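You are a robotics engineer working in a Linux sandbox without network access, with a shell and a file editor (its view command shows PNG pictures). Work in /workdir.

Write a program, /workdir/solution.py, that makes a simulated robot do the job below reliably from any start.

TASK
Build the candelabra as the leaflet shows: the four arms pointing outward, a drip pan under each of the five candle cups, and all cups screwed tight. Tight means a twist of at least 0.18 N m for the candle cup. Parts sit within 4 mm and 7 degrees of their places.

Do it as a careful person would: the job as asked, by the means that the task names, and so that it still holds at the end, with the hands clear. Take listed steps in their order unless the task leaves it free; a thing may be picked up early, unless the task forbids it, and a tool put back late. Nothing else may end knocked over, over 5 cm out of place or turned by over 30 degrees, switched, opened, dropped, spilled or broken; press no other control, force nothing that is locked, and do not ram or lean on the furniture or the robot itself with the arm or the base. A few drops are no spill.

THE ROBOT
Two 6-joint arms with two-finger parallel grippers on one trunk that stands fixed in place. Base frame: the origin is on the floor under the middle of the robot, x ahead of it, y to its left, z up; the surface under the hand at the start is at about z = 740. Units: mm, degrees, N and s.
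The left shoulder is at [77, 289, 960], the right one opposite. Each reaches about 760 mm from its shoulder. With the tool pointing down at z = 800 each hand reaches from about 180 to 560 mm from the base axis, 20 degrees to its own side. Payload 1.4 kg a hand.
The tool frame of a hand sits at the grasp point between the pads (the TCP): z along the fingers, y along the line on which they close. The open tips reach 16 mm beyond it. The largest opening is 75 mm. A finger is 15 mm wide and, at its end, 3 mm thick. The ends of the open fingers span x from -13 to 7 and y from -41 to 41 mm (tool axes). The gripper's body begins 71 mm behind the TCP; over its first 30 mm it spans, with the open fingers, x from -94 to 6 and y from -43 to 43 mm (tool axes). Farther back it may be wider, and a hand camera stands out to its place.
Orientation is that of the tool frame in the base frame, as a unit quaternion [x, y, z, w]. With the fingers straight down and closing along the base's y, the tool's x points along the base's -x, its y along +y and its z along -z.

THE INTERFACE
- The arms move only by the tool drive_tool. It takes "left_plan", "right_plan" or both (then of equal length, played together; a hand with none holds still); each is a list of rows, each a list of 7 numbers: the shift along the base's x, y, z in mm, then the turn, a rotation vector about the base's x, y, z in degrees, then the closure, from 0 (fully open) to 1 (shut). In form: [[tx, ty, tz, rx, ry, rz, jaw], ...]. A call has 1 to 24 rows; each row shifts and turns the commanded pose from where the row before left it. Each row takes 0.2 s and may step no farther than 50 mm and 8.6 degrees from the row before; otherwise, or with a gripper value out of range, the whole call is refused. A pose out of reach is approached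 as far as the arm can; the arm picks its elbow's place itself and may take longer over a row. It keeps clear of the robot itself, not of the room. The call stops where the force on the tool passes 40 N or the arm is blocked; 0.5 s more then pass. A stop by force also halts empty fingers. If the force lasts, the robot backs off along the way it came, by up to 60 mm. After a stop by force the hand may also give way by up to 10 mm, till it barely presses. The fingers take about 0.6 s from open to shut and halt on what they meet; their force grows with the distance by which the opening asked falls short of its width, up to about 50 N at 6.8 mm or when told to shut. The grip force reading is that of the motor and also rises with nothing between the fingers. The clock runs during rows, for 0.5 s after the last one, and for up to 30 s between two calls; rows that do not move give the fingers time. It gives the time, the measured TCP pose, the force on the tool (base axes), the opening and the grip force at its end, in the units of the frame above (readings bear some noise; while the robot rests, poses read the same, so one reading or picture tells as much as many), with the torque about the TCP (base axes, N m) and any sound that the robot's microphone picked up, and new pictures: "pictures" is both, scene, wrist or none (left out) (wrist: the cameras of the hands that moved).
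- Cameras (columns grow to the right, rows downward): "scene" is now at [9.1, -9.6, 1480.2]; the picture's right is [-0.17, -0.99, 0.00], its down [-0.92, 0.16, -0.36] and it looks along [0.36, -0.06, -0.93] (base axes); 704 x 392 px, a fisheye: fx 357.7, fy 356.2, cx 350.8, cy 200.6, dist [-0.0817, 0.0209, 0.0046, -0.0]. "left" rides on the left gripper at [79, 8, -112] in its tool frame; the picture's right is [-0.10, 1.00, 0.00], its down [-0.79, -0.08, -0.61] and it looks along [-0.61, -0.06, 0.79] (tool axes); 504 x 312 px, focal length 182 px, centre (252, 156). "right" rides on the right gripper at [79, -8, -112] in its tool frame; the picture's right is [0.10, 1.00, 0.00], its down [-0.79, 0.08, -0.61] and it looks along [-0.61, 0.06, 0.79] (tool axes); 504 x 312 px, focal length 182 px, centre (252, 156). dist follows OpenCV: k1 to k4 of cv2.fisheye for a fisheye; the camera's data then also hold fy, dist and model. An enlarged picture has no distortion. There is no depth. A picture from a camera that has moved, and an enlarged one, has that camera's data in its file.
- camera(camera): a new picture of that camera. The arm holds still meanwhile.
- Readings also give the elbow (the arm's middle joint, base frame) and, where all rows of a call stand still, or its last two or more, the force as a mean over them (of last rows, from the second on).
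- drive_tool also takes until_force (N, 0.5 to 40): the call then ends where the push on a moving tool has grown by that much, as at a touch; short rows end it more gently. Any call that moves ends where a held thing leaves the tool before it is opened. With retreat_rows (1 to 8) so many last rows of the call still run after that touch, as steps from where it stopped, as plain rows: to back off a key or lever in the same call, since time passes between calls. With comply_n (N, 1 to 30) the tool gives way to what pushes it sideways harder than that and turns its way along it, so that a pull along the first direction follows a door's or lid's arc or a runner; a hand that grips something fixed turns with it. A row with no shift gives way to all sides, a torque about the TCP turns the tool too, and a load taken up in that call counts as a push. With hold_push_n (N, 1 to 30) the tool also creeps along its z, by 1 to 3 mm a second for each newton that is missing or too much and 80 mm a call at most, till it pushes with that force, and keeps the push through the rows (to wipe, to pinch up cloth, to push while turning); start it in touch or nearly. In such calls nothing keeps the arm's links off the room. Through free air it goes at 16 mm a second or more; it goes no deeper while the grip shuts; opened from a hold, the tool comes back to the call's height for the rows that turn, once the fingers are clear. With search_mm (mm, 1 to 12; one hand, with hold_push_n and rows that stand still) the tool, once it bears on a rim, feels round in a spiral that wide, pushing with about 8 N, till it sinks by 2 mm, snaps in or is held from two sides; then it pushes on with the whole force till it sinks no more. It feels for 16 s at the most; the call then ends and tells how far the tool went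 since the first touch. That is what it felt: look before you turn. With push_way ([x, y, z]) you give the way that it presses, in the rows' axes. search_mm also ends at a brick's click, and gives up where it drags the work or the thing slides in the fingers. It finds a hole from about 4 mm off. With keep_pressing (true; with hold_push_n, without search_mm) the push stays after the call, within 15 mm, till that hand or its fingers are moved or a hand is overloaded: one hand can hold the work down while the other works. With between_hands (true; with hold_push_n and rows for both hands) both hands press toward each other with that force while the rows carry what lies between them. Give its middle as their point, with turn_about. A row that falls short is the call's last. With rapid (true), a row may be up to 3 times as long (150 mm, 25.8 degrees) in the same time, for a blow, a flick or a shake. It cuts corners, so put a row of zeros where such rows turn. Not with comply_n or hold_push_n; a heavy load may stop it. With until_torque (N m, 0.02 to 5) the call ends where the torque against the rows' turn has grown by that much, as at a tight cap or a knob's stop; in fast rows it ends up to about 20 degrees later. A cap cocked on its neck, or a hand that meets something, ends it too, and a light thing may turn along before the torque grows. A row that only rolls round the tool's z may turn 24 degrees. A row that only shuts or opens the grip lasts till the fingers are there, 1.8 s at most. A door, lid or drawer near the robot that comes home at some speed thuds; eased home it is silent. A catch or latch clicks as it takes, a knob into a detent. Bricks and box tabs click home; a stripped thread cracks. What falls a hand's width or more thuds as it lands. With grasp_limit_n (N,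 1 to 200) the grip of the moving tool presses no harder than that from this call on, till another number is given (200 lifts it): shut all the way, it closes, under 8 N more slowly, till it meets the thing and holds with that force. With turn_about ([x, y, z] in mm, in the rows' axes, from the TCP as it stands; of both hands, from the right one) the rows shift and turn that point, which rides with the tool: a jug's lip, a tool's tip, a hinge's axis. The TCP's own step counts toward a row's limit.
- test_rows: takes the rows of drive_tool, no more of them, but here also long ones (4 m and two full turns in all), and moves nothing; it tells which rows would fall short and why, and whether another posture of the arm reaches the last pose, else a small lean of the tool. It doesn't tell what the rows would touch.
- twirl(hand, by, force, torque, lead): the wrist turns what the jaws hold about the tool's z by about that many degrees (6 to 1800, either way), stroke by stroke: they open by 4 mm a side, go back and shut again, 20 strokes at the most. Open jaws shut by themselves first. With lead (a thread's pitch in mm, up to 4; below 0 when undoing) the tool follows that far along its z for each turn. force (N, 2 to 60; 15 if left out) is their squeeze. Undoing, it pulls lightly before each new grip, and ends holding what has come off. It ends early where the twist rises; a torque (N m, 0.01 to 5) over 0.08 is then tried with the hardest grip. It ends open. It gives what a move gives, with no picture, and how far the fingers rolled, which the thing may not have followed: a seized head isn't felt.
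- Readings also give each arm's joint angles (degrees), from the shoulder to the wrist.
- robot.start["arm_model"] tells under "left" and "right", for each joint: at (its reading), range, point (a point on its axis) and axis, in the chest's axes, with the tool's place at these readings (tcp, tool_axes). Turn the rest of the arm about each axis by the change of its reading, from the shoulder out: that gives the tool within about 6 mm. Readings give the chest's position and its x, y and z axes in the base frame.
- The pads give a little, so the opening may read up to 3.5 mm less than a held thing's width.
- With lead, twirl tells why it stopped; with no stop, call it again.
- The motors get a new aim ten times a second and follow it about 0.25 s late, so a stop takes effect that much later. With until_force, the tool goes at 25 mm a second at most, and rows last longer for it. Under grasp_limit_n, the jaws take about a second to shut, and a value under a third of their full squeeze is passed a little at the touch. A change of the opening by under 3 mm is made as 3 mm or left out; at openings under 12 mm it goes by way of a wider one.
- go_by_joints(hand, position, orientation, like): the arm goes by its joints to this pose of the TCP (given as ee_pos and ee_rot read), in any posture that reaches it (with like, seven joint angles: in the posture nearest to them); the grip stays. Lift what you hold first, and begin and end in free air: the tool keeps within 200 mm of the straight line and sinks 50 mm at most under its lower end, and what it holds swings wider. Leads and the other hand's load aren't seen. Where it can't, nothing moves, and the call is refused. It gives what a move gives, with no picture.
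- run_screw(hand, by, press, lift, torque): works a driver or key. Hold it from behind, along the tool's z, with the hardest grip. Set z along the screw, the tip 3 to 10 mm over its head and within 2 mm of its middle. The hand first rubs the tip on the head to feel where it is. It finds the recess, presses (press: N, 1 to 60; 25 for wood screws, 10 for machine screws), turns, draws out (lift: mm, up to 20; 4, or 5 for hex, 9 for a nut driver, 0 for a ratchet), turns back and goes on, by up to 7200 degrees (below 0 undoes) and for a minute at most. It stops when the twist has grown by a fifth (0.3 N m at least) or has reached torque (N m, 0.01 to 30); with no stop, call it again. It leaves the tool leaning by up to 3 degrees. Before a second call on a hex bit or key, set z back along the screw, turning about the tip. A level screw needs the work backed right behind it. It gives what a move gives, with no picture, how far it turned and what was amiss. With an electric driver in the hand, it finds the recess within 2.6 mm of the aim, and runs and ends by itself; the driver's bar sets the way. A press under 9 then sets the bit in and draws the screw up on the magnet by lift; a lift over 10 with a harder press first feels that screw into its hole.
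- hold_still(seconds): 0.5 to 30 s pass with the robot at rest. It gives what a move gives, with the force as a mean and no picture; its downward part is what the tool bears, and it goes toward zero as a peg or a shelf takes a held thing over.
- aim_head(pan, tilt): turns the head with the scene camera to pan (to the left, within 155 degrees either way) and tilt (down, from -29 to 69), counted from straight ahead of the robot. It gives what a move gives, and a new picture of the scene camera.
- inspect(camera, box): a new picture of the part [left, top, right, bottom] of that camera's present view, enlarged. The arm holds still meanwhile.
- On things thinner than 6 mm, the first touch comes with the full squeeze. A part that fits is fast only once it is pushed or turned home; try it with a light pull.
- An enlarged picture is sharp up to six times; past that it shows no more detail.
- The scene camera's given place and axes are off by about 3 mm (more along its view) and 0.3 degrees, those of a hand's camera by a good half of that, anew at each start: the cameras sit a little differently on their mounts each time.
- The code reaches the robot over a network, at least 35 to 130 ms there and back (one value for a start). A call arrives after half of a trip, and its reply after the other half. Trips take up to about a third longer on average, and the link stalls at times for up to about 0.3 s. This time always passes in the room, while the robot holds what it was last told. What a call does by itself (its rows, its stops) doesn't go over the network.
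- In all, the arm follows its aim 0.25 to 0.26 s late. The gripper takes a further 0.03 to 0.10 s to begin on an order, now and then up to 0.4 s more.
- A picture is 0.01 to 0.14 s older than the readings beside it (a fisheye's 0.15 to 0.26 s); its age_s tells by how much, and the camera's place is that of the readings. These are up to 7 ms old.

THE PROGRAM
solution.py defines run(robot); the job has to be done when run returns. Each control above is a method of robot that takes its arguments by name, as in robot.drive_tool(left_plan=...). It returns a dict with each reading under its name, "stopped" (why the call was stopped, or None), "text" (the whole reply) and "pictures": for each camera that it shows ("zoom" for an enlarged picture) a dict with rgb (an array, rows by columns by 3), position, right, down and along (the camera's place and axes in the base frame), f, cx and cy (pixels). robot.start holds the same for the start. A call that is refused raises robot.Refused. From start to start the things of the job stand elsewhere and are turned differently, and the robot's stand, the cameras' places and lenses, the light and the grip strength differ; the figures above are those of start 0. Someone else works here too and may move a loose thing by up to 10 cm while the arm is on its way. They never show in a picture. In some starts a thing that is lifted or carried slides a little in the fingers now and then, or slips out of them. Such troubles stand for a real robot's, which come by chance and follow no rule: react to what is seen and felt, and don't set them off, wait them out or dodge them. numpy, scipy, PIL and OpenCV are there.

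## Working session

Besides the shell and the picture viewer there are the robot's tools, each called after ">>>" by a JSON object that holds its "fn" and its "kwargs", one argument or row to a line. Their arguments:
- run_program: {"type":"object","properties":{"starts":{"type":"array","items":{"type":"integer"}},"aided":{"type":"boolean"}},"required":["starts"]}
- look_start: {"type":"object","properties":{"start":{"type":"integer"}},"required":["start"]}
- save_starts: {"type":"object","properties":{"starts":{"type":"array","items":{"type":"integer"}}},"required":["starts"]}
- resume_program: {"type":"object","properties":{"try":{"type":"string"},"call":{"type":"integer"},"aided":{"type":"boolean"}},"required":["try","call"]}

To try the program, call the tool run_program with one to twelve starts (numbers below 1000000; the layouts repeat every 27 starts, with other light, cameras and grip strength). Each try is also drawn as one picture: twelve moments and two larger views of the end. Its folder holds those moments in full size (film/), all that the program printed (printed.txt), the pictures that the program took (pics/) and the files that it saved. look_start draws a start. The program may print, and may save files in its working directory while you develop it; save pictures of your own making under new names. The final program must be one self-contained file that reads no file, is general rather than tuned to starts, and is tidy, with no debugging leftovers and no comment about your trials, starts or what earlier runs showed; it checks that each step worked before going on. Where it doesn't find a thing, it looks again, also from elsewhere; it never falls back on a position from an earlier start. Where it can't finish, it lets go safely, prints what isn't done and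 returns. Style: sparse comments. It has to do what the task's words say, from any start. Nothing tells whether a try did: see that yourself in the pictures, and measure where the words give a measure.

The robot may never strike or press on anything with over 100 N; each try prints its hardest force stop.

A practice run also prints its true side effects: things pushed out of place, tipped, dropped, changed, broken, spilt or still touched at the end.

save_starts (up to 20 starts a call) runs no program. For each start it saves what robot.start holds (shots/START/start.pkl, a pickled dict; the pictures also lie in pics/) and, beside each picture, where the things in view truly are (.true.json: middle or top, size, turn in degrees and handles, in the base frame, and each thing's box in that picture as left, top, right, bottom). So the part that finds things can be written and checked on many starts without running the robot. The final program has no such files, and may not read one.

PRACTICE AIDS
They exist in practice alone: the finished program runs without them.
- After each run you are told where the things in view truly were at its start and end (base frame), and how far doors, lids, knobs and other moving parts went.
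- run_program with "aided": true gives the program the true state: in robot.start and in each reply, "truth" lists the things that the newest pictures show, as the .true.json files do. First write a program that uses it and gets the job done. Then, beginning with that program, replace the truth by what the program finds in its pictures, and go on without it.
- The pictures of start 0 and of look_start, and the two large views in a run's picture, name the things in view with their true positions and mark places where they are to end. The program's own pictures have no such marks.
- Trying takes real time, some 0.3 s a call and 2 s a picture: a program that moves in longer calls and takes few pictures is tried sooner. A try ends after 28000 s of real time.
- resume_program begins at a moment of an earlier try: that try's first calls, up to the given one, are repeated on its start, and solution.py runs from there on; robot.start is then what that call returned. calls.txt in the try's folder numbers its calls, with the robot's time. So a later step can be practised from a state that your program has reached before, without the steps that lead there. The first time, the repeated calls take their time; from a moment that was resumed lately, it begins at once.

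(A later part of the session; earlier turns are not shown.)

>>> {"fn": "run_program", "kwargs": {
  "starts": [0,3,5,7,9,10,11,1],
  "aided": true
}}

```text
start 0: the program ran to its end; ended at 1354 s after 1059 calls; force stops 0; side effects: none; picture: runs/020_start0/film.png
truly, at the start (base frame, mm): candelabra foot middle [499.0, 8.0, 830.0], turned -80.0 degrees; chased stem middle [501.0, 292.0, 762.0], turned 85.0 degrees; blue bead middle [353.0, 26.0, 749.0], turned 118.0 degrees; arm hub middle [615.0, 312.0, 753.0], turned 19.0 degrees; flanged neck middle [321.0, 112.0, 758.0], turned -18.0 degrees; scrolled arm middle [510.0, 131.0, 766.0], turned 48.0 degrees; drip pan middle [410.0, -184.0, 746.0], turned -93.0 degrees; scrolled arm middle [292.0, 217.0, 766.0], turned -91.0 degrees; drip pan middle [333.0, -146.0, 746.0], turned -94.0 degrees; scrolled arm middle [369.0, 349.0, 766.0], turned 91.0 degrees; drip pan middle [349.0, -363.0, 746.0], turned -25.0 degrees; scrolled arm middle [432.0, 279.0, 766.0], turned 2.0 degrees; drip pan middle [538.0, -139.0, 746.0], turned -68.0 degrees; drip pan middle [442.0, -301.0, 746.0], turned 140.0 degrees; candle cup middle [583.0, -273.0, 756.0], turned 173.0 degrees; candle cup middle [600.0, 16.0, 756.0], turned 60.0 degrees
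truly, at the end (base frame, mm): candelabra foot middle [371.0, -20.0, 830.0], turned -84.0 degrees; chased stem middle [372.0, -20.0, 796.0], turned 34.0 degrees; blue bead middle [371.0, -20.0, 828.0], turned 117.0 degrees; arm hub middle [372.0, -20.0, 850.0], turned -41.0 degrees; flanged neck middle [372.0, -20.0, 889.0], turned -30.0 degrees; scrolled arm middle [405.0, 15.0, 865.0], turned 45.0 degrees; drip pan middle [429.0, -70.0, 885.0], turned -74.0 degrees; scrolled arm middle [339.0, -54.0, 865.0], turned -134.0 degrees; drip pan middle [426.0, 35.0, 885.0], turned -78.0 degrees; scrolled arm middle [337.0, 13.0, 865.0], turned 136.0 degrees; drip pan middle [319.0, -75.0, 886.0], turned 20.0 degrees; scrolled arm middle [408.0, -52.0, 865.0], turned -42.0 degrees; drip pan middle [317.0, 33.0, 886.0], turned -42.0 degrees; drip pan middle [371.0, -20.0, 913.0], turned 178.0 degrees; candle cup middle [371.0, -20.0, 928.0], turned 87.0 degrees; candle cup middle [426.0, 35.0, 900.0], turned 26.0 degrees
calls 1059 clock 1354 1 troubles

start 3: the program ran to its end; ended at 1442 s after 1079 calls; force stops 0; side effects: none; picture: runs/020_start3/film.png
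truly, at the start (base frame, mm): candelabra foot middle [481.0, 72.0, 830.0], turned -94.0 degrees; chased stem middle [473.0, 435.0, 762.0], turned 102.0 degrees; blue bead middle [393.0, 366.0, 749.0], turned 43.0 degrees; arm hub middle [659.0, 371.0, 753.0], turned -22.0 degrees; flanged neck middle [525.0, 194.0, 758.0], turned -108.0 degrees; scrolled arm middle [524.0, 283.0, 766.0], turned -165.0 degrees; drip pan middle [351.0, 5.0, 746.0], turned -121.0 degrees; scrolled arm middle [331.0, 262.0, 772.0], turned 90.0 degrees; drip pan middle [280.0, -178.0, 746.0], turned -4.0 degrees; scrolled arm middle [298.0, 135.0, 766.0], turned 167.0 degrees; drip pan middle [367.0, -113.0, 746.0], turned 178.0 degrees; scrolled arm middle [438.0, 233.0, 766.0], turned -92.0 degrees; drip pan middle [460.0, -34.0, 746.0], turned -170.0 degrees; drip pan middle [381.0, -209.0, 746.0], turned 94.0 degrees; candle cup middle [258.0, -247.0, 756.0], turned 80.0 degrees; candle cup middle [525.0, -149.0, 756.0], turned -65.0 degrees
truly, at the end (base frame, mm): candelabra foot middle [363.0, -5.0, 830.0], turned -96.0 degrees; chased stem middle [363.0, -5.0, 796.0], turned 33.0 degrees; blue bead middle [363.0, -5.0, 828.0], turned -16.0 degrees; arm hub middle [363.0, -6.0, 850.0], turned -49.0 degrees; flanged neck middle [363.0, -6.0, 889.0], turned -156.0 degrees; scrolled arm middle [333.0, 32.0, 865.0], turned 128.0 degrees; drip pan middle [364.0, -6.0, 913.0], turned -118.0 degrees; scrolled arm middle [394.0, -43.0, 865.0], turned -52.0 degrees; drip pan middle [423.0, 42.0, 886.0], turned 24.0 degrees; scrolled arm middle [401.0, 24.0, 865.0], turned 37.0 degrees; drip pan middle [305.0, -56.0, 885.0], turned -170.0 degrees; scrolled arm middle [327.0, -37.0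, 865.0], turned -139.0 degrees; drip pan middle [412.0, -67.0, 885.0], turned -174.0 degrees; drip pan middle [316.0, 54.0, 885.0], turned 131.0 degrees; candle cup middle [424.0, 42.0, 900.0], turned 78.0 degrees; candle cup middle [305.0, -56.0, 900.0], turned -65.0 degrees
calls 1079 clock 1442 0 troubles

start 5: the program ran to its end; ended at 1937 s after 1475 calls; force stops 0; side effects: none; picture: runs/020_start5/film.png
truly, at the start (base frame, mm): candelabra foot middle [427.0, 188.0, 830.0], turned -106.0 degrees; chased stem middle [435.0, 650.0, 762.0], turned -94.0 degrees; blue bead middle [485.0, 409.0, 749.0], turned 54.0 degrees; arm hub middle [536.0, 548.0, 753.0], turned 145.0 degrees; flanged neck middle [310.0, 626.0, 758.0], turned -110.0 degrees; scrolled arm middle [256.0, 146.0, 766.0], turned -143.0 degrees; drip pan middle [471.0, 308.0, 746.0], turned 63.0 degrees; scrolled arm middle [286.0, 312.0, 766.0], turned 141.0 degrees; drip pan middle [468.0, -122.0, 746.0], turned 17.0 degrees; scrolled arm middle [381.0, 557.0, 766.0], turned 129.0 degrees; drip pan middle [224.0, -105.0, 746.0], turned 174.0 degrees; scrolled arm middle [361.0, 322.0, 766.0], turned 62.0 degrees; drip pan middle [379.0, -204.0, 746.0], turned 134.0 degrees; drip pan middle [448.0, -45.0, 746.0], turned -7.0 degrees; candle cup middle [413.0, 42.0, 756.0], turned 171.0 degrees; candle cup middle [314.0, -115.0, 756.0], turned 16.0 degrees
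truly, at the end (base frame, mm): candelabra foot middle [374.0, 50.0, 830.0], turned -108.0 degrees; chased stem middle [374.0, 51.0, 796.0], turned -176.0 degrees; blue bead middle [375.0, 50.0, 828.0], turned 1.0 degrees; arm hub middle [375.0, 50.0, 850.0], turned 47.0 degrees; flanged neck middle [375.0, 50.0, 889.0], turned 146.0 degrees; scrolled arm middle [341.0, 17.0, 865.0], turned -136.0 degrees; drip pan middle [375.0, 50.0, 913.0], turned 19.0 degrees; scrolled arm middle [409.0, 17.0, 865.0], turned -46.0 degrees; drip pan middle [320.0, -3.0, 885.0], turned 32.0 degrees; scrolled arm middle [340.0, 83.0, 865.0], turned 136.0 degrees; drip pan middle [430.0, 104.0, 885.0], turned -71.0 degrees; scrolled arm middle [409.0, 84.0, 865.0], turned 44.0 degrees; drip pan middle [320.0, 103.0, 885.0], turned 161.0 degrees; drip pan middle [429.0, -3.0, 886.0], turned 27.0 degrees; candle cup middle [320.0, -4.0, 900.0], turned 131.0 degrees; candle cup middle [430.0, 104.0, 900.0], turned -12.0 degrees
calls 1475 clock 1937 5 troubles

start 7: the program ran to its end; ended at 1520 s after 1124 calls; force stops 0; side effects: none; picture: runs/020_start7/film.png
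truly, at the start (base frame, mm): candelabra foot middle [645.0, -52.0, 830.0], turned 81.0 degrees; chased stem middle [509.0, -71.0, 762.0], turned -92.0 degrees; blue bead middle [653.0, 293.0, 749.0], turned -14.0 degrees; arm hub middle [626.0, 199.0, 753.0], turned 11.0 degrees; flanged neck middle [583.0, 281.0, 758.0], turned -154.0 degrees; scrolled arm middle [670.0, 65.0, 766.0], turned 24.0 degrees; drip pan middle [670.0, -188.0, 746.0], turned -134.0 degrees; scrolled arm middle [465.0, 251.0, 766.0], turned 15.0 degrees; drip pan middle [500.0, -340.0, 746.0], turned -102.0 degrees; scrolled arm middle [484.0, -211.0, 766.0], turned -37.0 degrees; drip pan middle [439.0, -64.0, 746.0], turned 71.0 degrees; scrolled arm middle [462.0, -144.0, 766.0], turned 7.0 degrees; drip pan middle [404.0, -283.0, 746.0], turned -4.0 degrees; drip pan middle [568.0, -551.0, 746.0], turned 35.0 degrees; candle cup middle [590.0, -396.0, 756.0], turned 134.0 degrees; candle cup middle [579.0, -224.0, 756.0], turned 11.0 degrees
truly, at the end (base frame, mm): candelabra foot middle [441.0, -19.0, 830.0], turned 72.0 degrees; chased stem middle [441.0, -18.0, 796.0], turned -96.0 degrees; blue bead middle [441.0, -19.0, 828.0], turned -48.0 degrees; arm hub middle [442.0, -19.0, 850.0], turned -44.0 degrees; flanged neck middle [441.0, -19.0, 889.0], turned 161.0 degrees; scrolled arm middle [476.0, 15.0, 865.0], turned 44.0 degrees; drip pan middle [497.0, 35.0, 886.0], turned -122.0 degrees; scrolled arm middle [408.0, -53.0, 865.0], turned -134.0 degrees; drip pan middle [442.0, -18.0, 913.0], turned -67.0 degrees; scrolled arm middle [408.0, 16.0, 865.0], turned 134.0 degrees; drip pan middle [389.0, 37.0, 885.0], turned 66.0 degrees; scrolled arm middle [475.0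, -53.0, 865.0], turned -47.0 degrees; drip pan middle [389.0, -75.0, 885.0], turned 22.0 degrees; drip pan middle [496.0, -74.0, 885.0], turned 90.0 degrees; candle cup middle [495.0, -75.0, 900.0], turned 159.0 degrees; candle cup middle [496.0, 35.0, 901.0], turned 40.0 degrees
calls 1124 clock 1520 2 troubles

start 9: the program ran to its end; ended at 1298 s after 1007 calls; force stops 0; side effects: none; picture: runs/020_start9/film.png
truly, at the start (base frame, mm): candelabra foot middle [489.0, 32.0, 830.0], turned 0.0 degrees; chased stem middle [315.0, 191.0, 762.0], turned 34.0 degrees; blue bead middle [580.0, 184.0, 749.0], turned 8.0 degrees; arm hub middle [672.0, 452.0, 753.0], turned -170.0 degrees; flanged neck middle [582.0, 370.0, 758.0], turned 60.0 degrees; scrolled arm middle [500.0, 432.0, 766.0], turned 138.0 degrees; drip pan middle [593.0, 72.0, 746.0], turned 167.0 degrees; scrolled arm middle [491.0, 521.0, 766.0], turned 132.0 degrees; drip pan middle [470.0, -249.0, 746.0], turned -13.0 degrees; scrolled arm middle [323.0, 234.0, 747.0], turned 169.0 degrees; drip pan middle [325.0, 61.0, 746.0], turned 13.0 degrees; scrolled arm middle [438.0, 347.0, 773.0], turned -36.0 degrees; drip pan middle [453.0, 182.0, 746.0], turned 149.0 degrees; drip pan middle [570.0, -149.0, 746.0], turned 129.0 degrees; candle cup middle [328.0, -129.0, 756.0], turned -79.0 degrees; candle cup middle [389.0, 170.0, 756.0], turned -6.0 degrees
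truly, at the end (base frame, mm): candelabra foot middle [369.0, 26.0, 830.0], turned -2.0 degrees; chased stem middle [369.0, 26.0, 796.0], turned 3.0 degrees; blue bead middle [369.0, 27.0, 828.0], turned -29.0 degrees; arm hub middle [370.0, 27.0, 850.0], turned 137.0 degrees; flanged neck middle [369.0, 27.0, 889.0], turned 16.0 degrees; scrolled arm middle [336.0, 61.0, 865.0], turned 132.0 degrees; drip pan middle [424.0, -28.0, 885.0], turned 149.0 degrees; scrolled arm middle [403.0, 61.0, 865.0], turned 45.0 degrees; drip pan middle [317.0, 83.0, 885.0], turned 32.0 degrees; scrolled arm middle [337.0, -8.0, 865.0], turned -134.0 degrees; drip pan middle [370.0, 26.0, 913.0], turned 1.0 degrees; scrolled arm middle [404.0, -7.0, 865.0], turned -45.0 degrees; drip pan middle [423.0, 82.0, 886.0], turned 124.0 degrees; drip pan middle [317.0, -29.0, 886.0], turned 154.0 degrees; candle cup middle [369.0, 26.0, 928.0], turned 121.0 degrees; candle cup middle [423.0, 82.0, 901.0], turned -62.0 degrees
calls 1007 clock 1298 1 troubles

start 10: the program ran to its end; ended at 742 s after 679 calls; force stops 0; side effects: none; picture: runs/020_start10/film.png
truly, at the start (base frame, mm): candelabra foot middle [546.0, -128.0, 830.0], turned 133.0 degrees; chased stem middle [633.0, 166.0, 762.0], turned 134.0 degrees; blue bead middle [367.0, 339.0, 749.0], turned 135.0 degrees; arm hub middle [737.0, 297.0, 753.0], turned -34.0 degrees; flanged neck middle [535.0, 0.0, 758.0], turned 77.0 degrees; scrolled arm middle [563.0, 175.0, 766.0], turned -102.0 degrees; drip pan middle [450.0, 45.0, 746.0], turned 91.0 degrees; scrolled arm middle [411.0, 110.0, 766.0], turned -11.0 degrees; drip pan middle [439.0, -397.0, 746.0], turned -67.0 degrees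; scrolled arm middle [356.0, 250.0, 766.0], turned -92.0 degrees; drip pan middle [512.0, -259.0, 746.0], turned -57.0 degrees; scrolled arm middle [608.0, 386.0, 766.0], turned 141.0 degrees; drip pan middle [386.0, -153.0, 746.0], turned -172.0 degrees; candle cup middle [371.0, 32.0, 756.0], turned 154.0 degrees; candle cup middle [626.0, 52.0, 756.0], turned -95.0 degrees; candle cup middle [399.0, -65.0, 756.0], turned -21.0 degrees
truly, at the end (base frame, mm): candelabra foot middle [373.0, -8.0, 830.0], turned 130.0 degrees; chased stem middle [373.0, -7.0, 796.0], turned 104.0 degrees; blue bead middle [373.0, -8.0, 828.0], turned 82.0 degrees; arm hub middle [373.0, -7.0, 850.0], turned -44.0 degrees; flanged neck middle [535.0, 0.0, 758.0], turned 77.0 degrees; scrolled arm middle [407.0, -41.0, 864.0], turned -44.0 degrees; drip pan middle [427.0, 438.0, 746.0], turned 141.0 degrees; scrolled arm middle [116.0, 145.0, 53.0], turned -57.0 degrees; scrolled arm middle [339.0, -42.0, 864.0], turned -134.0 degrees; drip pan middle [512.0, -259.0, 746.0], turned -57.0 degrees; scrolled arm middle [339.0, 26.0, 864.0], turned 136.0 degrees; drip pan middle [386.0, -153.0, 746.0], turned -172.0 degrees; drip pan middle [565.0, -385.0, 746.0], turned 22.0 degrees; candle cup middle [468.0, 338.0, 756.0], turned -166.0 degrees; candle cup middle [626.0, 52.0, 756.0], turned -95.0 degrees; candle cup middle [351.0, -338.0, 756.0], turned -62.0 degrees
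calls 679 clock 741 9 troubles

start 11: the program ran to its end; ended at 1410 s after 1068 calls; force stops 0; side effects: none; picture: runs/020_start11/film.png
truly, at the start (base frame, mm): candelabra foot middle [504.0, -164.0, 830.0], turned 2.0 degrees; chased stem middle [648.0, -85.0, 762.0], turned 1.0 degrees; blue bead middle [392.0, 200.0, 749.0], turned -174.0 degrees; arm hub middle [736.0, 178.0, 753.0], turned 54.0 degrees; flanged neck middle [547.0, 289.0, 758.0], turned 112.0 degrees; scrolled arm middle [364.0, -173.0, 766.0], turned -126.0 degrees; drip pan middle [602.0, -340.0, 746.0], turned 3.0 degrees; scrolled arm middle [591.0, -14.0, 766.0], turned 137.0 degrees; drip pan middle [438.0, -348.0, 746.0], turned 5.0 degrees; scrolled arm middle [480.0, 177.0, 766.0], turned -94.0 degrees; drip pan middle [590.0, -491.0, 746.0], turned -97.0 degrees; scrolled arm middle [493.0, -46.0, 766.0], turned -150.0 degrees; drip pan middle [414.0, -471.0, 746.0], turned -7.0 degrees; drip pan middle [489.0, -420.0, 746.0], turned 19.0 degrees; candle cup middle [343.0, -328.0, 756.0], turned -125.0 degrees; candle cup middle [573.0, -278.0, 756.0], turned 64.0 degrees
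truly, at the end (base frame, mm): candelabra foot middle [374.0, -72.0, 830.0], turned -2.0 degrees; chased stem middle [374.0, -72.0, 796.0], turned 22.0 degrees; blue bead middle [375.0, -72.0, 828.0], turned 154.0 degrees; arm hub middle [375.0, -71.0, 850.0], turned 48.0 degrees; flanged neck middle [375.0, -72.0, 889.0], turned 69.0 degrees; scrolled arm middle [342.0, -106.0, 865.0], turned -134.0 degrees; drip pan middle [321.0, -126.0, 885.0], turned 39.0 degrees; scrolled arm middle [339.0, -39.0, 865.0], turned 138.0 degrees; drip pan middle [429.0, -124.0, 886.0], turned 21.0 degrees; scrolled arm middle [409.0, -38.0, 865.0], turned 43.0 degrees; drip pan middle [431.0, -18.0, 885.0], turned -43.0 degrees; scrolled arm middle [409.0, -104.0, 865.0], turned -44.0 degrees; drip pan middle [374.0, -72.0, 913.0], turned 49.0 degrees; drip pan middle [317.0, -19.0, 885.0], turned 77.0 degrees; candle cup middle [317.0, -20.0, 900.0], turned -99.0 degrees; candle cup middle [430.0, -124.0, 901.0], turned 64.0 degrees
calls 1068 clock 1410 2 troubles

start 1: the program ran to its end; ended at 1494 s after 1124 calls; force stops 2, the hardest at 40 N; side effects: none; picture: runs/020_start1/film.png
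truly, at the start (base frame, mm): candelabra foot middle [505.0, 25.0, 830.0], turned 0.0 degrees; chased stem middle [538.0, 130.0, 762.0], turned -108.0 degrees; blue bead middle [552.0, 376.0, 749.0], turned 165.0 degrees; arm hub middle [521.0, 294.0, 753.0], turned 102.0 degrees; flanged neck middle [354.0, 375.0, 758.0], turned -109.0 degrees; scrolled arm middle [490.0, 148.0, 766.0], turned 89.0 degrees; drip pan middle [481.0, -149.0, 746.0], turned 165.0 degrees; scrolled arm middle [442.0, 294.0, 766.0], turned -34.0 degrees; drip pan middle [299.0, -115.0, 746.0], turned -30.0 degrees; scrolled arm middle [623.0, 329.0, 766.0], turned -46.0 degrees; drip pan middle [359.0, -222.0, 746.0], turned 16.0 degrees; scrolled arm middle [249.0, 269.0, 766.0], turned 97.0 degrees; drip pan middle [389.0, -51.0, 746.0], turned -154.0 degrees; drip pan middle [296.0, 31.0, 746.0], turned -96.0 degrees; candle cup middle [292.0, -307.0, 756.0], turned 89.0 degrees; candle cup middle [516.0, -310.0, 756.0], turned -90.0 degrees
truly, at the end (base frame, mm): candelabra foot middle [390.0, 17.0, 830.0], turned -3.0 degrees; chased stem middle [390.0, 17.0, 796.0], turned -137.0 degrees; blue bead middle [390.0, 17.0, 828.0], turned 105.0 degrees; arm hub middle [390.0, 17.0, 850.0], turned 40.0 degrees; flanged neck middle [390.0, 16.0, 889.0], turned 169.0 degrees; scrolled arm middle [361.0, 54.0, 865.0], turned 127.0 degrees; drip pan middle [331.0, -32.0, 885.0], turned -172.0 degrees; scrolled arm middle [353.0, -14.0, 865.0], turned -140.0 degrees; drip pan middle [452.0, 61.0, 885.0], turned 25.0 degrees; scrolled arm middle [420.0, -21.0, 865.0], turned -53.0 degrees; drip pan middle [437.0, -45.0, 886.0], turned 33.0 degrees; scrolled arm middle [429.0, 45.0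, 865.0], turned 35.0 degrees; drip pan middle [344.0, 77.0, 886.0], turned -175.0 degrees; drip pan middle [390.0, 16.0, 913.0], turned -109.0 degrees; candle cup middle [331.0, -32.0, 900.0], turned 131.0 degrees; candle cup middle [390.0, 17.0, 928.0], turned 179.0 degrees
calls 1124 clock 1494 2 troubles
```

```bash
cd /workdir/dev; ls; cat mk.sh; wc -l *.py; ls /workdir/runs | tail -20
```

```text
F.npy
an1.py
an10.py
an2.py
an3.py
an4.py
an5.py
an6.py
an7.py
an8.py
an9.py
base.py
bench.py
d7.py
dbg.py
dims.json
dims0.py
dims_new.json
dj.py
e1.py
e2.py
e3.py
finder.py
hand.py
head.py
ins.py
job.py
kin.py
lay.py
ld.py
lg.py
mk.sh
mock.py
mock2.py
old
old16
old19
old20
parts.py
plans.py
pv.py
rec.py
sh.sh
shapes.py
sight.pkl
t.py
t2.py
t3.py
t4.py
tr.py
vision.py
world.py
x1.py
x2.py
x3.py
x4.py
x5.py
x6.py
x7.py
x8.py
#!/bin/bash
cd /workdir/dev; cat head.py kin.py shapes.py > ../solution.py; printf '\n\n' >> ../solution.py; cat vision.py parts.py world.py hand.py finder.py plans.py bench.py job.py "$@" >> ../solution.py; python3 -m py_compile ../solution.py; rm -rf ../__pycache__
    46 an1.py
    15 an10.py
    24 an2.py
    14 an3.py
    91 an4.py
    19 an5.py
    45 an6.py
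    16 an7.py
    32 an8.py
    15 an9.py
    60 base.py
   347 bench.py
     6 d7.py
    12 dbg.py
    29 dims0.py
    66 dj.py
    15 e1.py
    23 e2.py
    36 e3.py
   181 finder.py
   243 hand.py
    12 head.py
     9 ins.py
   454 job.py
   106 kin.py
    17 lay.py
    10 ld.py
    13 lg.py
    73 mock.py
    36 mock2.py
    44 parts.py
   156 plans.py
    19 pv.py
    38 rec.py
   101 shapes.py
    15 t.py
    13 t2.py
    10 t3.py
     9 t4.py
     7 tr.py
   174 vision.py
   143 world.py
    75 x1.py
    15 x2.py
    13 x3.py
    26 x4.py
    24 x5.py
    32 x6.py
    11 x7.py
    14 x8.py
  3004 total
019_start0
019_start1
019_start10
019_start11
019_start15
019_start19
019_start2
019_start3
019_start5
019_start7
019_start8
019_start9
020_start0
020_start1
020_start10
020_start11
020_start3
020_start5
020_start7
020_start9
```

```bash
cd /workdir/dev; cat head.py kin.py shapes.py
```

```text
import itertools
from collections import namedtuple
from contextlib import contextmanager

import cv2
import numpy as np
from scipy import ndimage
from scipy.linalg import block_diag
from scipy.optimize import linear_sum_assignment
from scipy.spatial import ConvexHull, cKDTree
from scipy.spatial.transform import Rotation as Rot

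UP = np.array([0.0, 0.0, 1.0])
JOINTS = [0, 1, 3, 4, 5, 6]


def rot(v):
    """Rotation matrix of a rotation vector in radians."""
    a = float(np.sqrt(v[0] * v[0] + v[1] * v[1] + v[2] * v[2]))
    if a < 1e-12:
        return np.eye(3)
    x, y, z = v[0] / a, v[1] / a, v[2] / a
    k = np.array([[0, -z, y], [z, 0, -x], [-y, x, 0]])
    return np.eye(3) + np.sin(a) * k + (1 - np.cos(a)) * k @ k


def rotvec(m):
    return Rot.from_matrix(m).as_rotvec()


def rz(deg):
    return rot([0, 0, np.radians(deg)])


def ry(deg):
    return rot([0, np.radians(deg), 0])


def pose(r, p):
    t = np.eye(4)
    t[:3, :3] = r
    t[:3, 3] = p
    return t


def inv(t):
    return pose(t[:3, :3].T, -t[:3, :3].T @ t[:3, 3])


def tool_rot(heading, lean):
    """Fingers down, leaning forward by lean, with the hand camera behind them along heading."""
    return rz(heading) @ ry(180 - lean)


def bearing(v):
    return np.degrees(np.arctan2(v[..., 1], v[..., 0]))


def wrapped(deg):
    return (deg + 180) % 360 - 180


class Chain:
    """An arm: a yaw joint, three pitch joints, a side joint and a roll joint."""

    def __init__(self, model, chest):
        self.at = np.array(model["at"])[JOINTS]
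        self.range = np.array(model["range"])[JOINTS]
        self.point = np.array(model["point"])[JOINTS] + chest
        axis = np.array(model["axis"])[JOINTS]
        self.axis = axis / np.linalg.norm(axis, axis=1, keepdims=True)
        u, _, vt = np.linalg.svd(np.array(model["tool_axes"]).T)
        self.tool = pose(u @ vt, np.array(model["tcp"]) + chest)
        wrist = self.point[5] + self.axis[5] * (self.axis[5] @ (self.point[4] - self.point[5]))
        self.wrist = (wrist - self.tool[:3, 3]) @ self.tool[:3, :3]
        out = np.cross(self.axis[1], UP)
        self.links = np.diff((np.vstack([self.point[:4], wrist]) @ (out + 1j * UP)))
        self.sense = np.sign([self.axis[0, 2], 1, 1, 1, np.cross(self.axis[4], self.tool[:3, 2]) @ self.axis[1],
                              self.axis[5] @ self.tool[:3, 2]])
        self.zero = self.angles(self.tool[None])[0]

    def forward(self, q):
        r, p = np.eye(3), np.zeros(3)
        points, axes = [], []
        for a, c, d in zip(self.axis, self.point, np.radians(q - self.at)):
            points.append(r @ c + p)
            axes.append(r @ a)
            s = rot(a * d)
            p = p + r @ (c - s @ c)
            r = r @ s
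        return pose(r, p) @ self.tool, np.array(points), np.array(axes)

    def angles(self, goals):
        wrist = goals[:, :3, 3] + goals[:, :3, :3] @ self.wrist - self.point[0]
        yaw = np.arctan2(wrist[:, 1], wrist[:, 0])
        out = np.stack([np.cos(yaw), np.sin(yaw), 0 * yaw], 1)
        side, z = np.cross(UP, out), goals[:, :3, 2]
        plane = out + 1j * UP
        way = (z * plane).sum(1)
        reach = (wrist * plane).sum(1) - self.links[0] - abs(self.links[3]) * way / (abs(way) + 1e-9)
        a, b, c = abs(self.links[1]), abs(self.links[2]), abs(reach)
        with np.errstate(invalid="ignore"):
            upper = np.angle(reach) + np.arccos((a * a + c * c - b * b) / (2 * a * c))
            bend = np.pi - np.arccos((a * a + b * b - c * c) / (2 * a * b))
        hinge = np.cross(side, z)
        roll = np.arctan2((hinge * goals[:, :3, 1]).sum(1), -(hinge * goals[:, :3, 0]).sum(1))
        return np.degrees(np.stack([yaw, -upper, bend, upper - bend - np.angle(way), np.arcsin((z * side).sum(1)), roll], 1))

    def solve(self, goals):
        """The joint angles for tool poses, whatever the joints' ranges; NaN where too far away."""
        middle = self.range.mean(1)
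        q = middle + wrapped(self.at + self.sense * (self.angles(goals.reshape(-1, 4, 4)) - self.zero) - middle)
        return q.reshape(*goals.shape[:-2], 6)

    def room(self, q):
        """How many degrees the tightest joint has left."""
        low, high = self.range[:, 0] + [0, 0, 20, 0, 12, 0], self.range[:, 1] - [0, 0, 12, 0, 12, 0]
        return np.nan_to_num(np.minimum(q - low, high - q).min(-1), nan=-99)


def lathe(profile, x=0.0, sides=48):
    a = np.arange(sides) * 2 * np.pi / sides
    r, z = np.array(profile, float).T[:, :, None]
    return np.stack([x + r * np.cos(a), r * np.sin(a), z + 0 * a], -1)


def prism(levels, x=0.0, y=0.0):
    """Rectangular rings, each given as (half length, half width, z)."""
    corners = [(1, 1), (-1, 1), (-1, -1), (1, -1)]
    return np.array([[(x + i * a, y + j * b, z) for i, j in corners] for a, b, z in levels], float)


def block(a, b, z0, z1, x=0.0):
    return prism([(0, 0, z0), (a, b, z0), (a, b, z1), (0, 0, z1)], x)


def pocket(a, b, z, depth, x, y):
    return prism([(a + 0.2, b + 0.2, z), (a, b, z), (a, b, z - depth)], x, y)


def tube(path, radius, sides=16):
    p = np.array([(x, 0, z) for x, z in path], float)
    t = np.gradient(p, axis=0)
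    side = np.cross([0, 1, 0], t / np.linalg.norm(t, axis=1, keepdims=True))
    a = (np.arange(sides) * 2 * np.pi / sides)[None, :, None]
    return p[:, None] + radius * (np.cos(a) * side[:, None] + np.sin(a) * np.array([0, 1, 0]))


def mesh_edges(rings, crease):
    """Samples along a swept mesh's edges: place, direction, both face normals, sharpness, length."""
    after = np.roll(rings, -1, 1)
    normal = np.cross(after[1:] - rings[:-1], rings[1:] - after[:-1])
    normal /= np.linalg.norm(normal, axis=2, keepdims=True) + 1e-12
    a = np.vstack([rings[1:-1].reshape(-1, 3), rings[:-1].reshape(-1, 3)])
    b = np.vstack([after[1:-1].reshape(-1, 3), rings[1:].reshape(-1, 3)])
    n0 = np.vstack([normal[:-1].reshape(-1, 3), np.roll(normal, 1, 1).reshape(-1, 3)])
    n1 = np.vstack([normal[1:].reshape(-1, 3), normal.reshape(-1, 3)])
    length = np.linalg.norm(b - a, axis=1)
    count = np.where(length > 0.3, np.maximum(1, np.round(length / 2)), 0).astype(int)
    i = np.repeat(np.arange(len(a)), count)
    t = (np.arange(len(i)) - np.repeat(np.cumsum(count) - count, count) + 0.5) / count[i]
    sharp = (n0 * n1).sum(1) < np.cos(np.radians(crease))
    return a[i] + t[:, None] * (b - a)[i], (b - a)[i] / length[i, None], n0[i], n1[i], sharp[i], length[i] / count[i]


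class Shape:
    """A part's surface, with a map of its inside: by radius and height, or as half its thickness."""

    CELL = 0.25

    def __init__(self, meshes, profile=None, crease=48):
        self.meshes, self.round = meshes, profile is not None
        parts = [mesh_edges(m, crease) for m in meshes]
        self.p, self.d, self.n0, self.n1, self.sharp, self.length = map(np.concatenate, zip(*parts))
        corners = np.vstack([m.reshape(-1, 3) for m in meshes])
        self.low, self.high = corners.min(0), corners.max(0)
        self.middle = (self.low + self.high) / 2
        self.radius = np.linalg.norm(corners - self.middle, axis=1).max()
        self.cloud = self.p[np.unique(np.round(self.p / 4), axis=0, return_index=True)[1]]
        self.origin = self.low[[0, 2]] - 1
        self.half = np.zeros(((self.high - self.low)[[0, 2]] / self.CELL + 9).astype(int), np.float32)
        if self.round:
            self.paint(np.array(profile), np.inf)
        else:
            for m in meshes:
                quads = np.stack([m[:-1], m[1:], np.roll(m[1:], 1, 1), np.roll(m[:-1], 1, 1)], 2)
                for q in quads.reshape(-1, 4, 3):
                    self.paint(q[:, [0, 2]], np.abs(q[:, 1]).mean() - 0.6)
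        self.half = ndimage.minimum_filter(self.half, 5)

    def paint(self, outline, value):
        mask = np.zeros(self.half.shape, np.uint8)
        cv2.fillPoly(mask, [np.round((outline - self.origin) / self.CELL).astype(np.int32)[:, ::-1]], 1)
        self.half[(mask > 0) & (self.half < value)] = value

    def contains(self, p):
        across = np.hypot(p[..., 0], p[..., 1]) if self.round else p[..., 0]
        i = np.clip(((across - self.origin[0]) / self.CELL + 0.5).astype(int), 0, self.half.shape[0] - 1)
        k = np.clip(((p[..., 2] - self.origin[1]) / self.CELL + 0.5).astype(int), 0, self.half.shape[1] - 1)
        return np.abs(p[..., 1]) < self.half[i, k]

    def hides(self, p, eye):
        """Which of the points cannot be seen from the eye, all in the part's own axes."""
        ray = eye - p
        ray /= np.linalg.norm(ray, axis=1, keepdims=True)
        with np.errstate(divide="ignore", invalid="ignore"):
            a, b = (self.low - p) / ray, (self.high - p) / ray
        near, far = np.maximum(np.fmin(a, b).max(1), 0), np.fmax(a, b).min(1)
        hidden = far > near
        if hidden.any():
            steps = np.linspace(0, 1, int(np.clip((far - near)[hidden].max() / 1.2, 4, 70)))
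            t = near[hidden, None] + (far - near)[hidden, None] * steps
            hidden[hidden] = self.contains(p[hidden, None] + t[..., None] * ray[hidden, None]).any(1)
        return hidden


def turned(profile, extra=(), crease=48):
    inside = profile if profile[0][0] else [(-2, profile[0][1]), *profile, (-2, profile[-1][1])]
    return Shape([lathe(profile), *extra], inside, crease)
```

```bash
cd /workdir/dev; cat parts.py world.py
```

```text
PROFILES = {
    "foot": [(0, 0), (57.9, 0), (57.9, 4.5), (54.5, 7.4), (46.4, 14), (30, 18), (16.3, 23.4), (10.6, 28.1), (13, 29.1),
             (13.9, 34), (2.82, 34), (2.82, 178.6), (1.95, 180), (0, 180)],
    "stem": [(4.5, 0), (12, 0), (12, 3), (8.4, 5.5), (14, 13.4), (15.2, 17.1), (14.6, 21), (13.6, 26.5), (8.5, 36.3),
             (8.8, 38), (10.9, 41.9), (11, 45), (3.3, 45), (3.3, 1.2), (4.5, 0)],
    "bead": [(4, 0), (10, 0), (16.2, 3.3), (17.5, 5.3), (17.5, 12.7), (16.2, 14.7), (10, 18), (3.3, 18), (3.3, 0.9), (4, 0)],
    "hub": [(3.3, 0), (22.7, 0), (22.9, 2.5), (23.15, 4.3), (23.15, 21.7), (22.9, 23.5), (22.7, 26), (3.3, 26), (3.3, 0)],
    "neck": [(4.5, 0), (19.5, 0), (19.5, 2.9), (9.5, 7.6), (9.2, 10.6), (11.1, 16.5), (10.7, 19), (7.1, 28.5), (9, 33),
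             (9, 36), (3.3, 36), (3.3, 1), (4.5, 0)],
    "pan": [(4.5, 0), (13.5, 0), (22.9, 4), (24, 12.7), (22.1, 12.7), (20.7, 4.7), (3.4, 4.7), (3.4, 0.8), (4.5, 0)],
    "cup": [(0, 11), (3.2, 11), (3.2, 1.2), (4.1, 0), (9, 0), (9, 2.7), (8, 5.6), (12.9, 13.3), (13, 28.2), (14.3, 30.7),
            (14.5, 33), (10.7, 33), (10.1, 15.4), (0, 15.4)],
}
SOCKET, STUD = 14.4, 62.3
FINIAL = [(0, 0), (2.9, 0), (4.1, 4), (2.1, 9.1), (3, 16.8), (7.9, 25.9), (8, 33.8), (7, 36.4), (8.5, 40), (2.86, 40),
          (2.86, 50.5), (2, 52), (0, 52)]
SCROLL = [(9, 28), (16.9, 27.4), (22.4, 23.2), (29.4, 15.7), (39.2, 13.7), (47.6, 14.4), (57, 22.8)]
CURL = [(18.4, 27.8), (26.2, 32.2), (33.5, 30.7), (37.2, 27), (36, 22.5), (33.2, 21.5)]
# Sections of a finger in tool axes: z, front x, back x, inner and outer y from the pad.
FINGER = np.array([(-66, 6.3, -93, 4.2, 26), (-51, 6.3, -82, 4.2, 23), (-39, 6.3, -59.3, 3.5, 18.4), (-24, 6.6, -44.4, 2.4, 11.3),
                   (-9, 6.2, -25.7, 0.5, 6.8), (7, 6.2, -12.1, 0, 4.2), (14.4, 6, -4.5, 0, 2.8), (16, 5, -3, 0, 2.5)])


def finger(side):
    rings = np.array([[(a, side * o, z), (b, side * o, z), (b, side * i, z), (a, side * i, z)] for z, a, b, i, o in FINGER[2:-1]])
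    shape = Shape([np.concatenate([rings, rings[-1:].mean(1, keepdims=True).repeat(4, 1)])[:, ::side]], crease=60)
    shape.half[:] = 0
    return shape


def make_shapes():
    extra = {"bead": [lathe([(10.02, 17.9), (10, 18), (9, 18)])],
             "hub": [pocket(4.22, 4.22, 26, 3, SOCKET * i, SOCKET * j) for i, j in ((1, 0), (0, 1), (-1, 0), (0, -1))]}
    shapes = {kind: turned(profile, extra.get(kind, ())) for kind, profile in PROFILES.items()}
    peg = prism([(0, 0, 0), (2.9, 2.9, 0), (4, 4, 1.5), (4, 4, 24), (0, 0, 24)])
    shapes["arm"] = Shape([lathe(FINIAL, STUD, 32), peg, block(6.3, 4, 24, 31.4, 2.5), tube(SCROLL, 3.6), tube(CURL, 1.8, 12)])
    shapes["rack"] = Shape([block(50, 80, 0, 18), *(pocket(37.5, 4.5, 18, 3, 0, y) for y in (-60, -20, 20, 60))])
    shapes["rack"].cloud = np.vstack([shapes["rack"].cloud, np.mgrid[-48:49:4, -78:79:4, 18:19].reshape(3, -1).T])
    return shapes


SHAPES = make_shapes()


TABLE = 740.0


def lever(r, origin, pivot):
    """Takes a shift and turn given in the axes r about the origin to base axes about the pivot."""
    h = np.zeros((6, 6))
    h[:3, :3] = h[3:, 3:] = r
    h[:3, 3:] = np.cross(r.T, pivot - origin).T
    return h


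class Belief:
    """One Gaussian over the errors in the poses of all hands, cameras and things."""

    def __init__(self):
        self.cov, self.bodies = np.zeros((0, 0)), []

    def add(self, body, cov):
        self.bodies.append(body)
        self.cov = block_diag(self.cov, cov)
        return slice(len(self.cov) - len(cov), len(self.cov))

    def fade(self, slot, keep, noise):
        self.cov[slot] *= keep
        self.cov[:, slot] *= keep
        self.cov[slot, slot] += noise

    def update(self, h, info, evidence):
        """Takes in a measurement of h @ errors, given in information form."""
        gain = self.cov @ h.T @ np.linalg.inv(np.eye(6) + info @ h @ self.cov @ h.T)
        self.cov -= gain @ info @ h @ self.cov
        self.cov = (self.cov + self.cov.T) / 2
        change = gain @ evidence
        for body in self.bodies:
            body.correct(change[body.slot])


class Body:
    """Something with an uncertain pose relative to its parent, or to the base."""

    def __init__(self, belief, parent, local, cov, middle=(0, 0, 0)):
        self.belief, self.parent, self.local, self.middle = belief, parent, local, np.array(middle, float)
        self.slot = belief.add(self, cov)

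    @property
    def pose(self):
        return self.parent.pose @ self.local if self.parent else self.local

    @property
    def centre(self):
        return apply(self.pose, self.middle)

    def put(self, parent, local, cov):
        self.parent, self.local = parent, local
        self.belief.fade(self.slot, 0, cov)

    def loosen(self, cov):
        self.belief.fade(self.slot, 1, cov)

    def twist(self, pivot):
        h = self.parent.twist(pivot) if self.parent else np.zeros((6, len(self.belief.cov)))
        h[:, self.slot] += lever(self.parent.pose[:3, :3] if self.parent else np.eye(3), self.centre, pivot)
        return h

    def correct(self, x):
        self.local = shifted(x, apply(self.local, self.middle)) @ self.local


class Thing(Body):
    def __init__(self, belief, kind, local, cov):
        self.kind, self.shape, self.built = kind, SHAPES[kind], False
        super().__init__(belief, None, local, cov, self.shape.middle)

    @property
    def cloud(self):
        return apply(self.pose, self.shape.cloud)

    def hides(self, points, eye):
        back = inv(self.pose)
        return self.shape.hides(apply(back, points), apply(back, eye))

    def sit(self, parent, local):
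        """Takes it to sit there on its parent, with the play that its kind has."""
        play = spread([0.2, 0.2, 0.4], [1.5, 1.5, 2.5]) if self.kind == "arm" else spread([0.35, 0.35, 0.5], [0.8, 0.8, 1.5])
        h = lever(local[:3, :3], apply(local, 12 * UP), apply(local, self.middle))
        self.put(parent, local, h @ play @ h.T)


class Camera(Body):
    def __init__(self, robot, belief, name, parent, local, cov):
        super().__init__(belief, parent, local, cov)
        self.robot, self.name, self.lens = robot, name, robot.start["pictures"][name]
        self.size = np.array(self.lens["rgb"].shape[1::-1])
        self.frame = self.size[[0, 0]] if name == "scene" else self.size

    def pixels(self, p):
        x, lens = apply(inv(self.pose), p), self.lens
        if lens.get("model") != "fisheye":
            return x[:, :2] / np.maximum(x[:, 2:], 1) * lens["f"] + [lens["cx"], lens["cy"]]
        r = np.hypot(x[:, :1], x[:, 1:2]) + 1e-9
        a = np.arctan2(r, x[:, 2:])
        a = a * np.polyval([*lens["dist"][::-1], 1], a * a)
        return x[:, :2] / r * a * [lens["f"], lens["fy"]] + [lens["cx"], lens["cy"]]

    def enlarge(self, low, high):
        picture = self.robot.inspect(camera=self.name, box=np.round(np.r_[low, high]).astype(int).tolist())["pictures"]["zoom"]
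        if self.name == "scene":
            self.parent.local = camera_pose(picture)
        return picture

    def view(self, points, margin):
        """An enlarged picture of the points with a margin in mm."""
        u = np.clip(self.pixels(points), 0, self.size)
        margin *= self.lens["f"] / np.linalg.norm(points.mean(0) - self.pose[:3, 3])
        least = self.frame[1] / 12
        aspect = self.frame / self.frame[1]
        half = np.minimum(aspect * max(((np.ptp(u, axis=0) / 2 + margin) / aspect).max(), least), self.size / 2)
        middle = np.clip((u.min(0) + u.max(0)) / 2, half, self.size - half)
        picture = self.enlarge(middle - half, middle + half)
        return View(picture["rgb"], self, picture["f"], picture["cx"], picture["cy"])

    def panorama(self, points, zoom):
        """One large picture of the points, pieced together from enlarged ones."""
        u, tile, f = np.clip(self.pixels(points), 0, self.size), self.frame / zoom, self.lens["f"] * zoom * 0.95
        low = np.minimum(u.min(0), self.size - tile)
        high = np.maximum(u.max(0) - tile, low)
        corners = [np.linspace(a, b, int(np.ceil((b - a) / (0.9 * t))) + 1) for a, b, t in zip(low, high, tile)]
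        tiles = [self.enlarge(c, c + tile) for c in map(np.array, itertools.product(*corners))]
        origins = [-np.array([t["cx"], t["cy"]]) * f / t["f"] for t in tiles]
        first = np.min(origins, 0)
        size = np.max([o + self.frame * f / t["f"] for o, t in zip(origins, tiles)], 0) - first
        canvas = np.zeros((int(size[1]), int(size[0]), 3), np.uint8)
        for origin, t in zip(origins, tiles):
            k = f / t["f"]
            warp = np.c_[k * np.eye(2), origin - first + (k - 1) / 2]
            layer = cv2.warpAffine(np.maximum(t["rgb"], 1), warp, canvas.shape[1::-1], flags=cv2.INTER_NEAREST)
            old, new = canvas[::4, ::4].reshape(-1, 3), layer[::4, ::4].reshape(-1, 3)
            shared = (np.minimum(old, new).min(1) > 8) & (np.maximum(old, new).max(1) < 180)
            gain = old[shared].mean(0) / new[shared].mean(0) if shared.sum() > 50 else np.ones(3)
            cv2.warpAffine(cv2.transform(t["rgb"], np.diag(gain)), warp, canvas.shape[1::-1], canvas, borderMode=cv2.BORDER_TRANSPARENT)
        return View(canvas, self, f, *-first)
```

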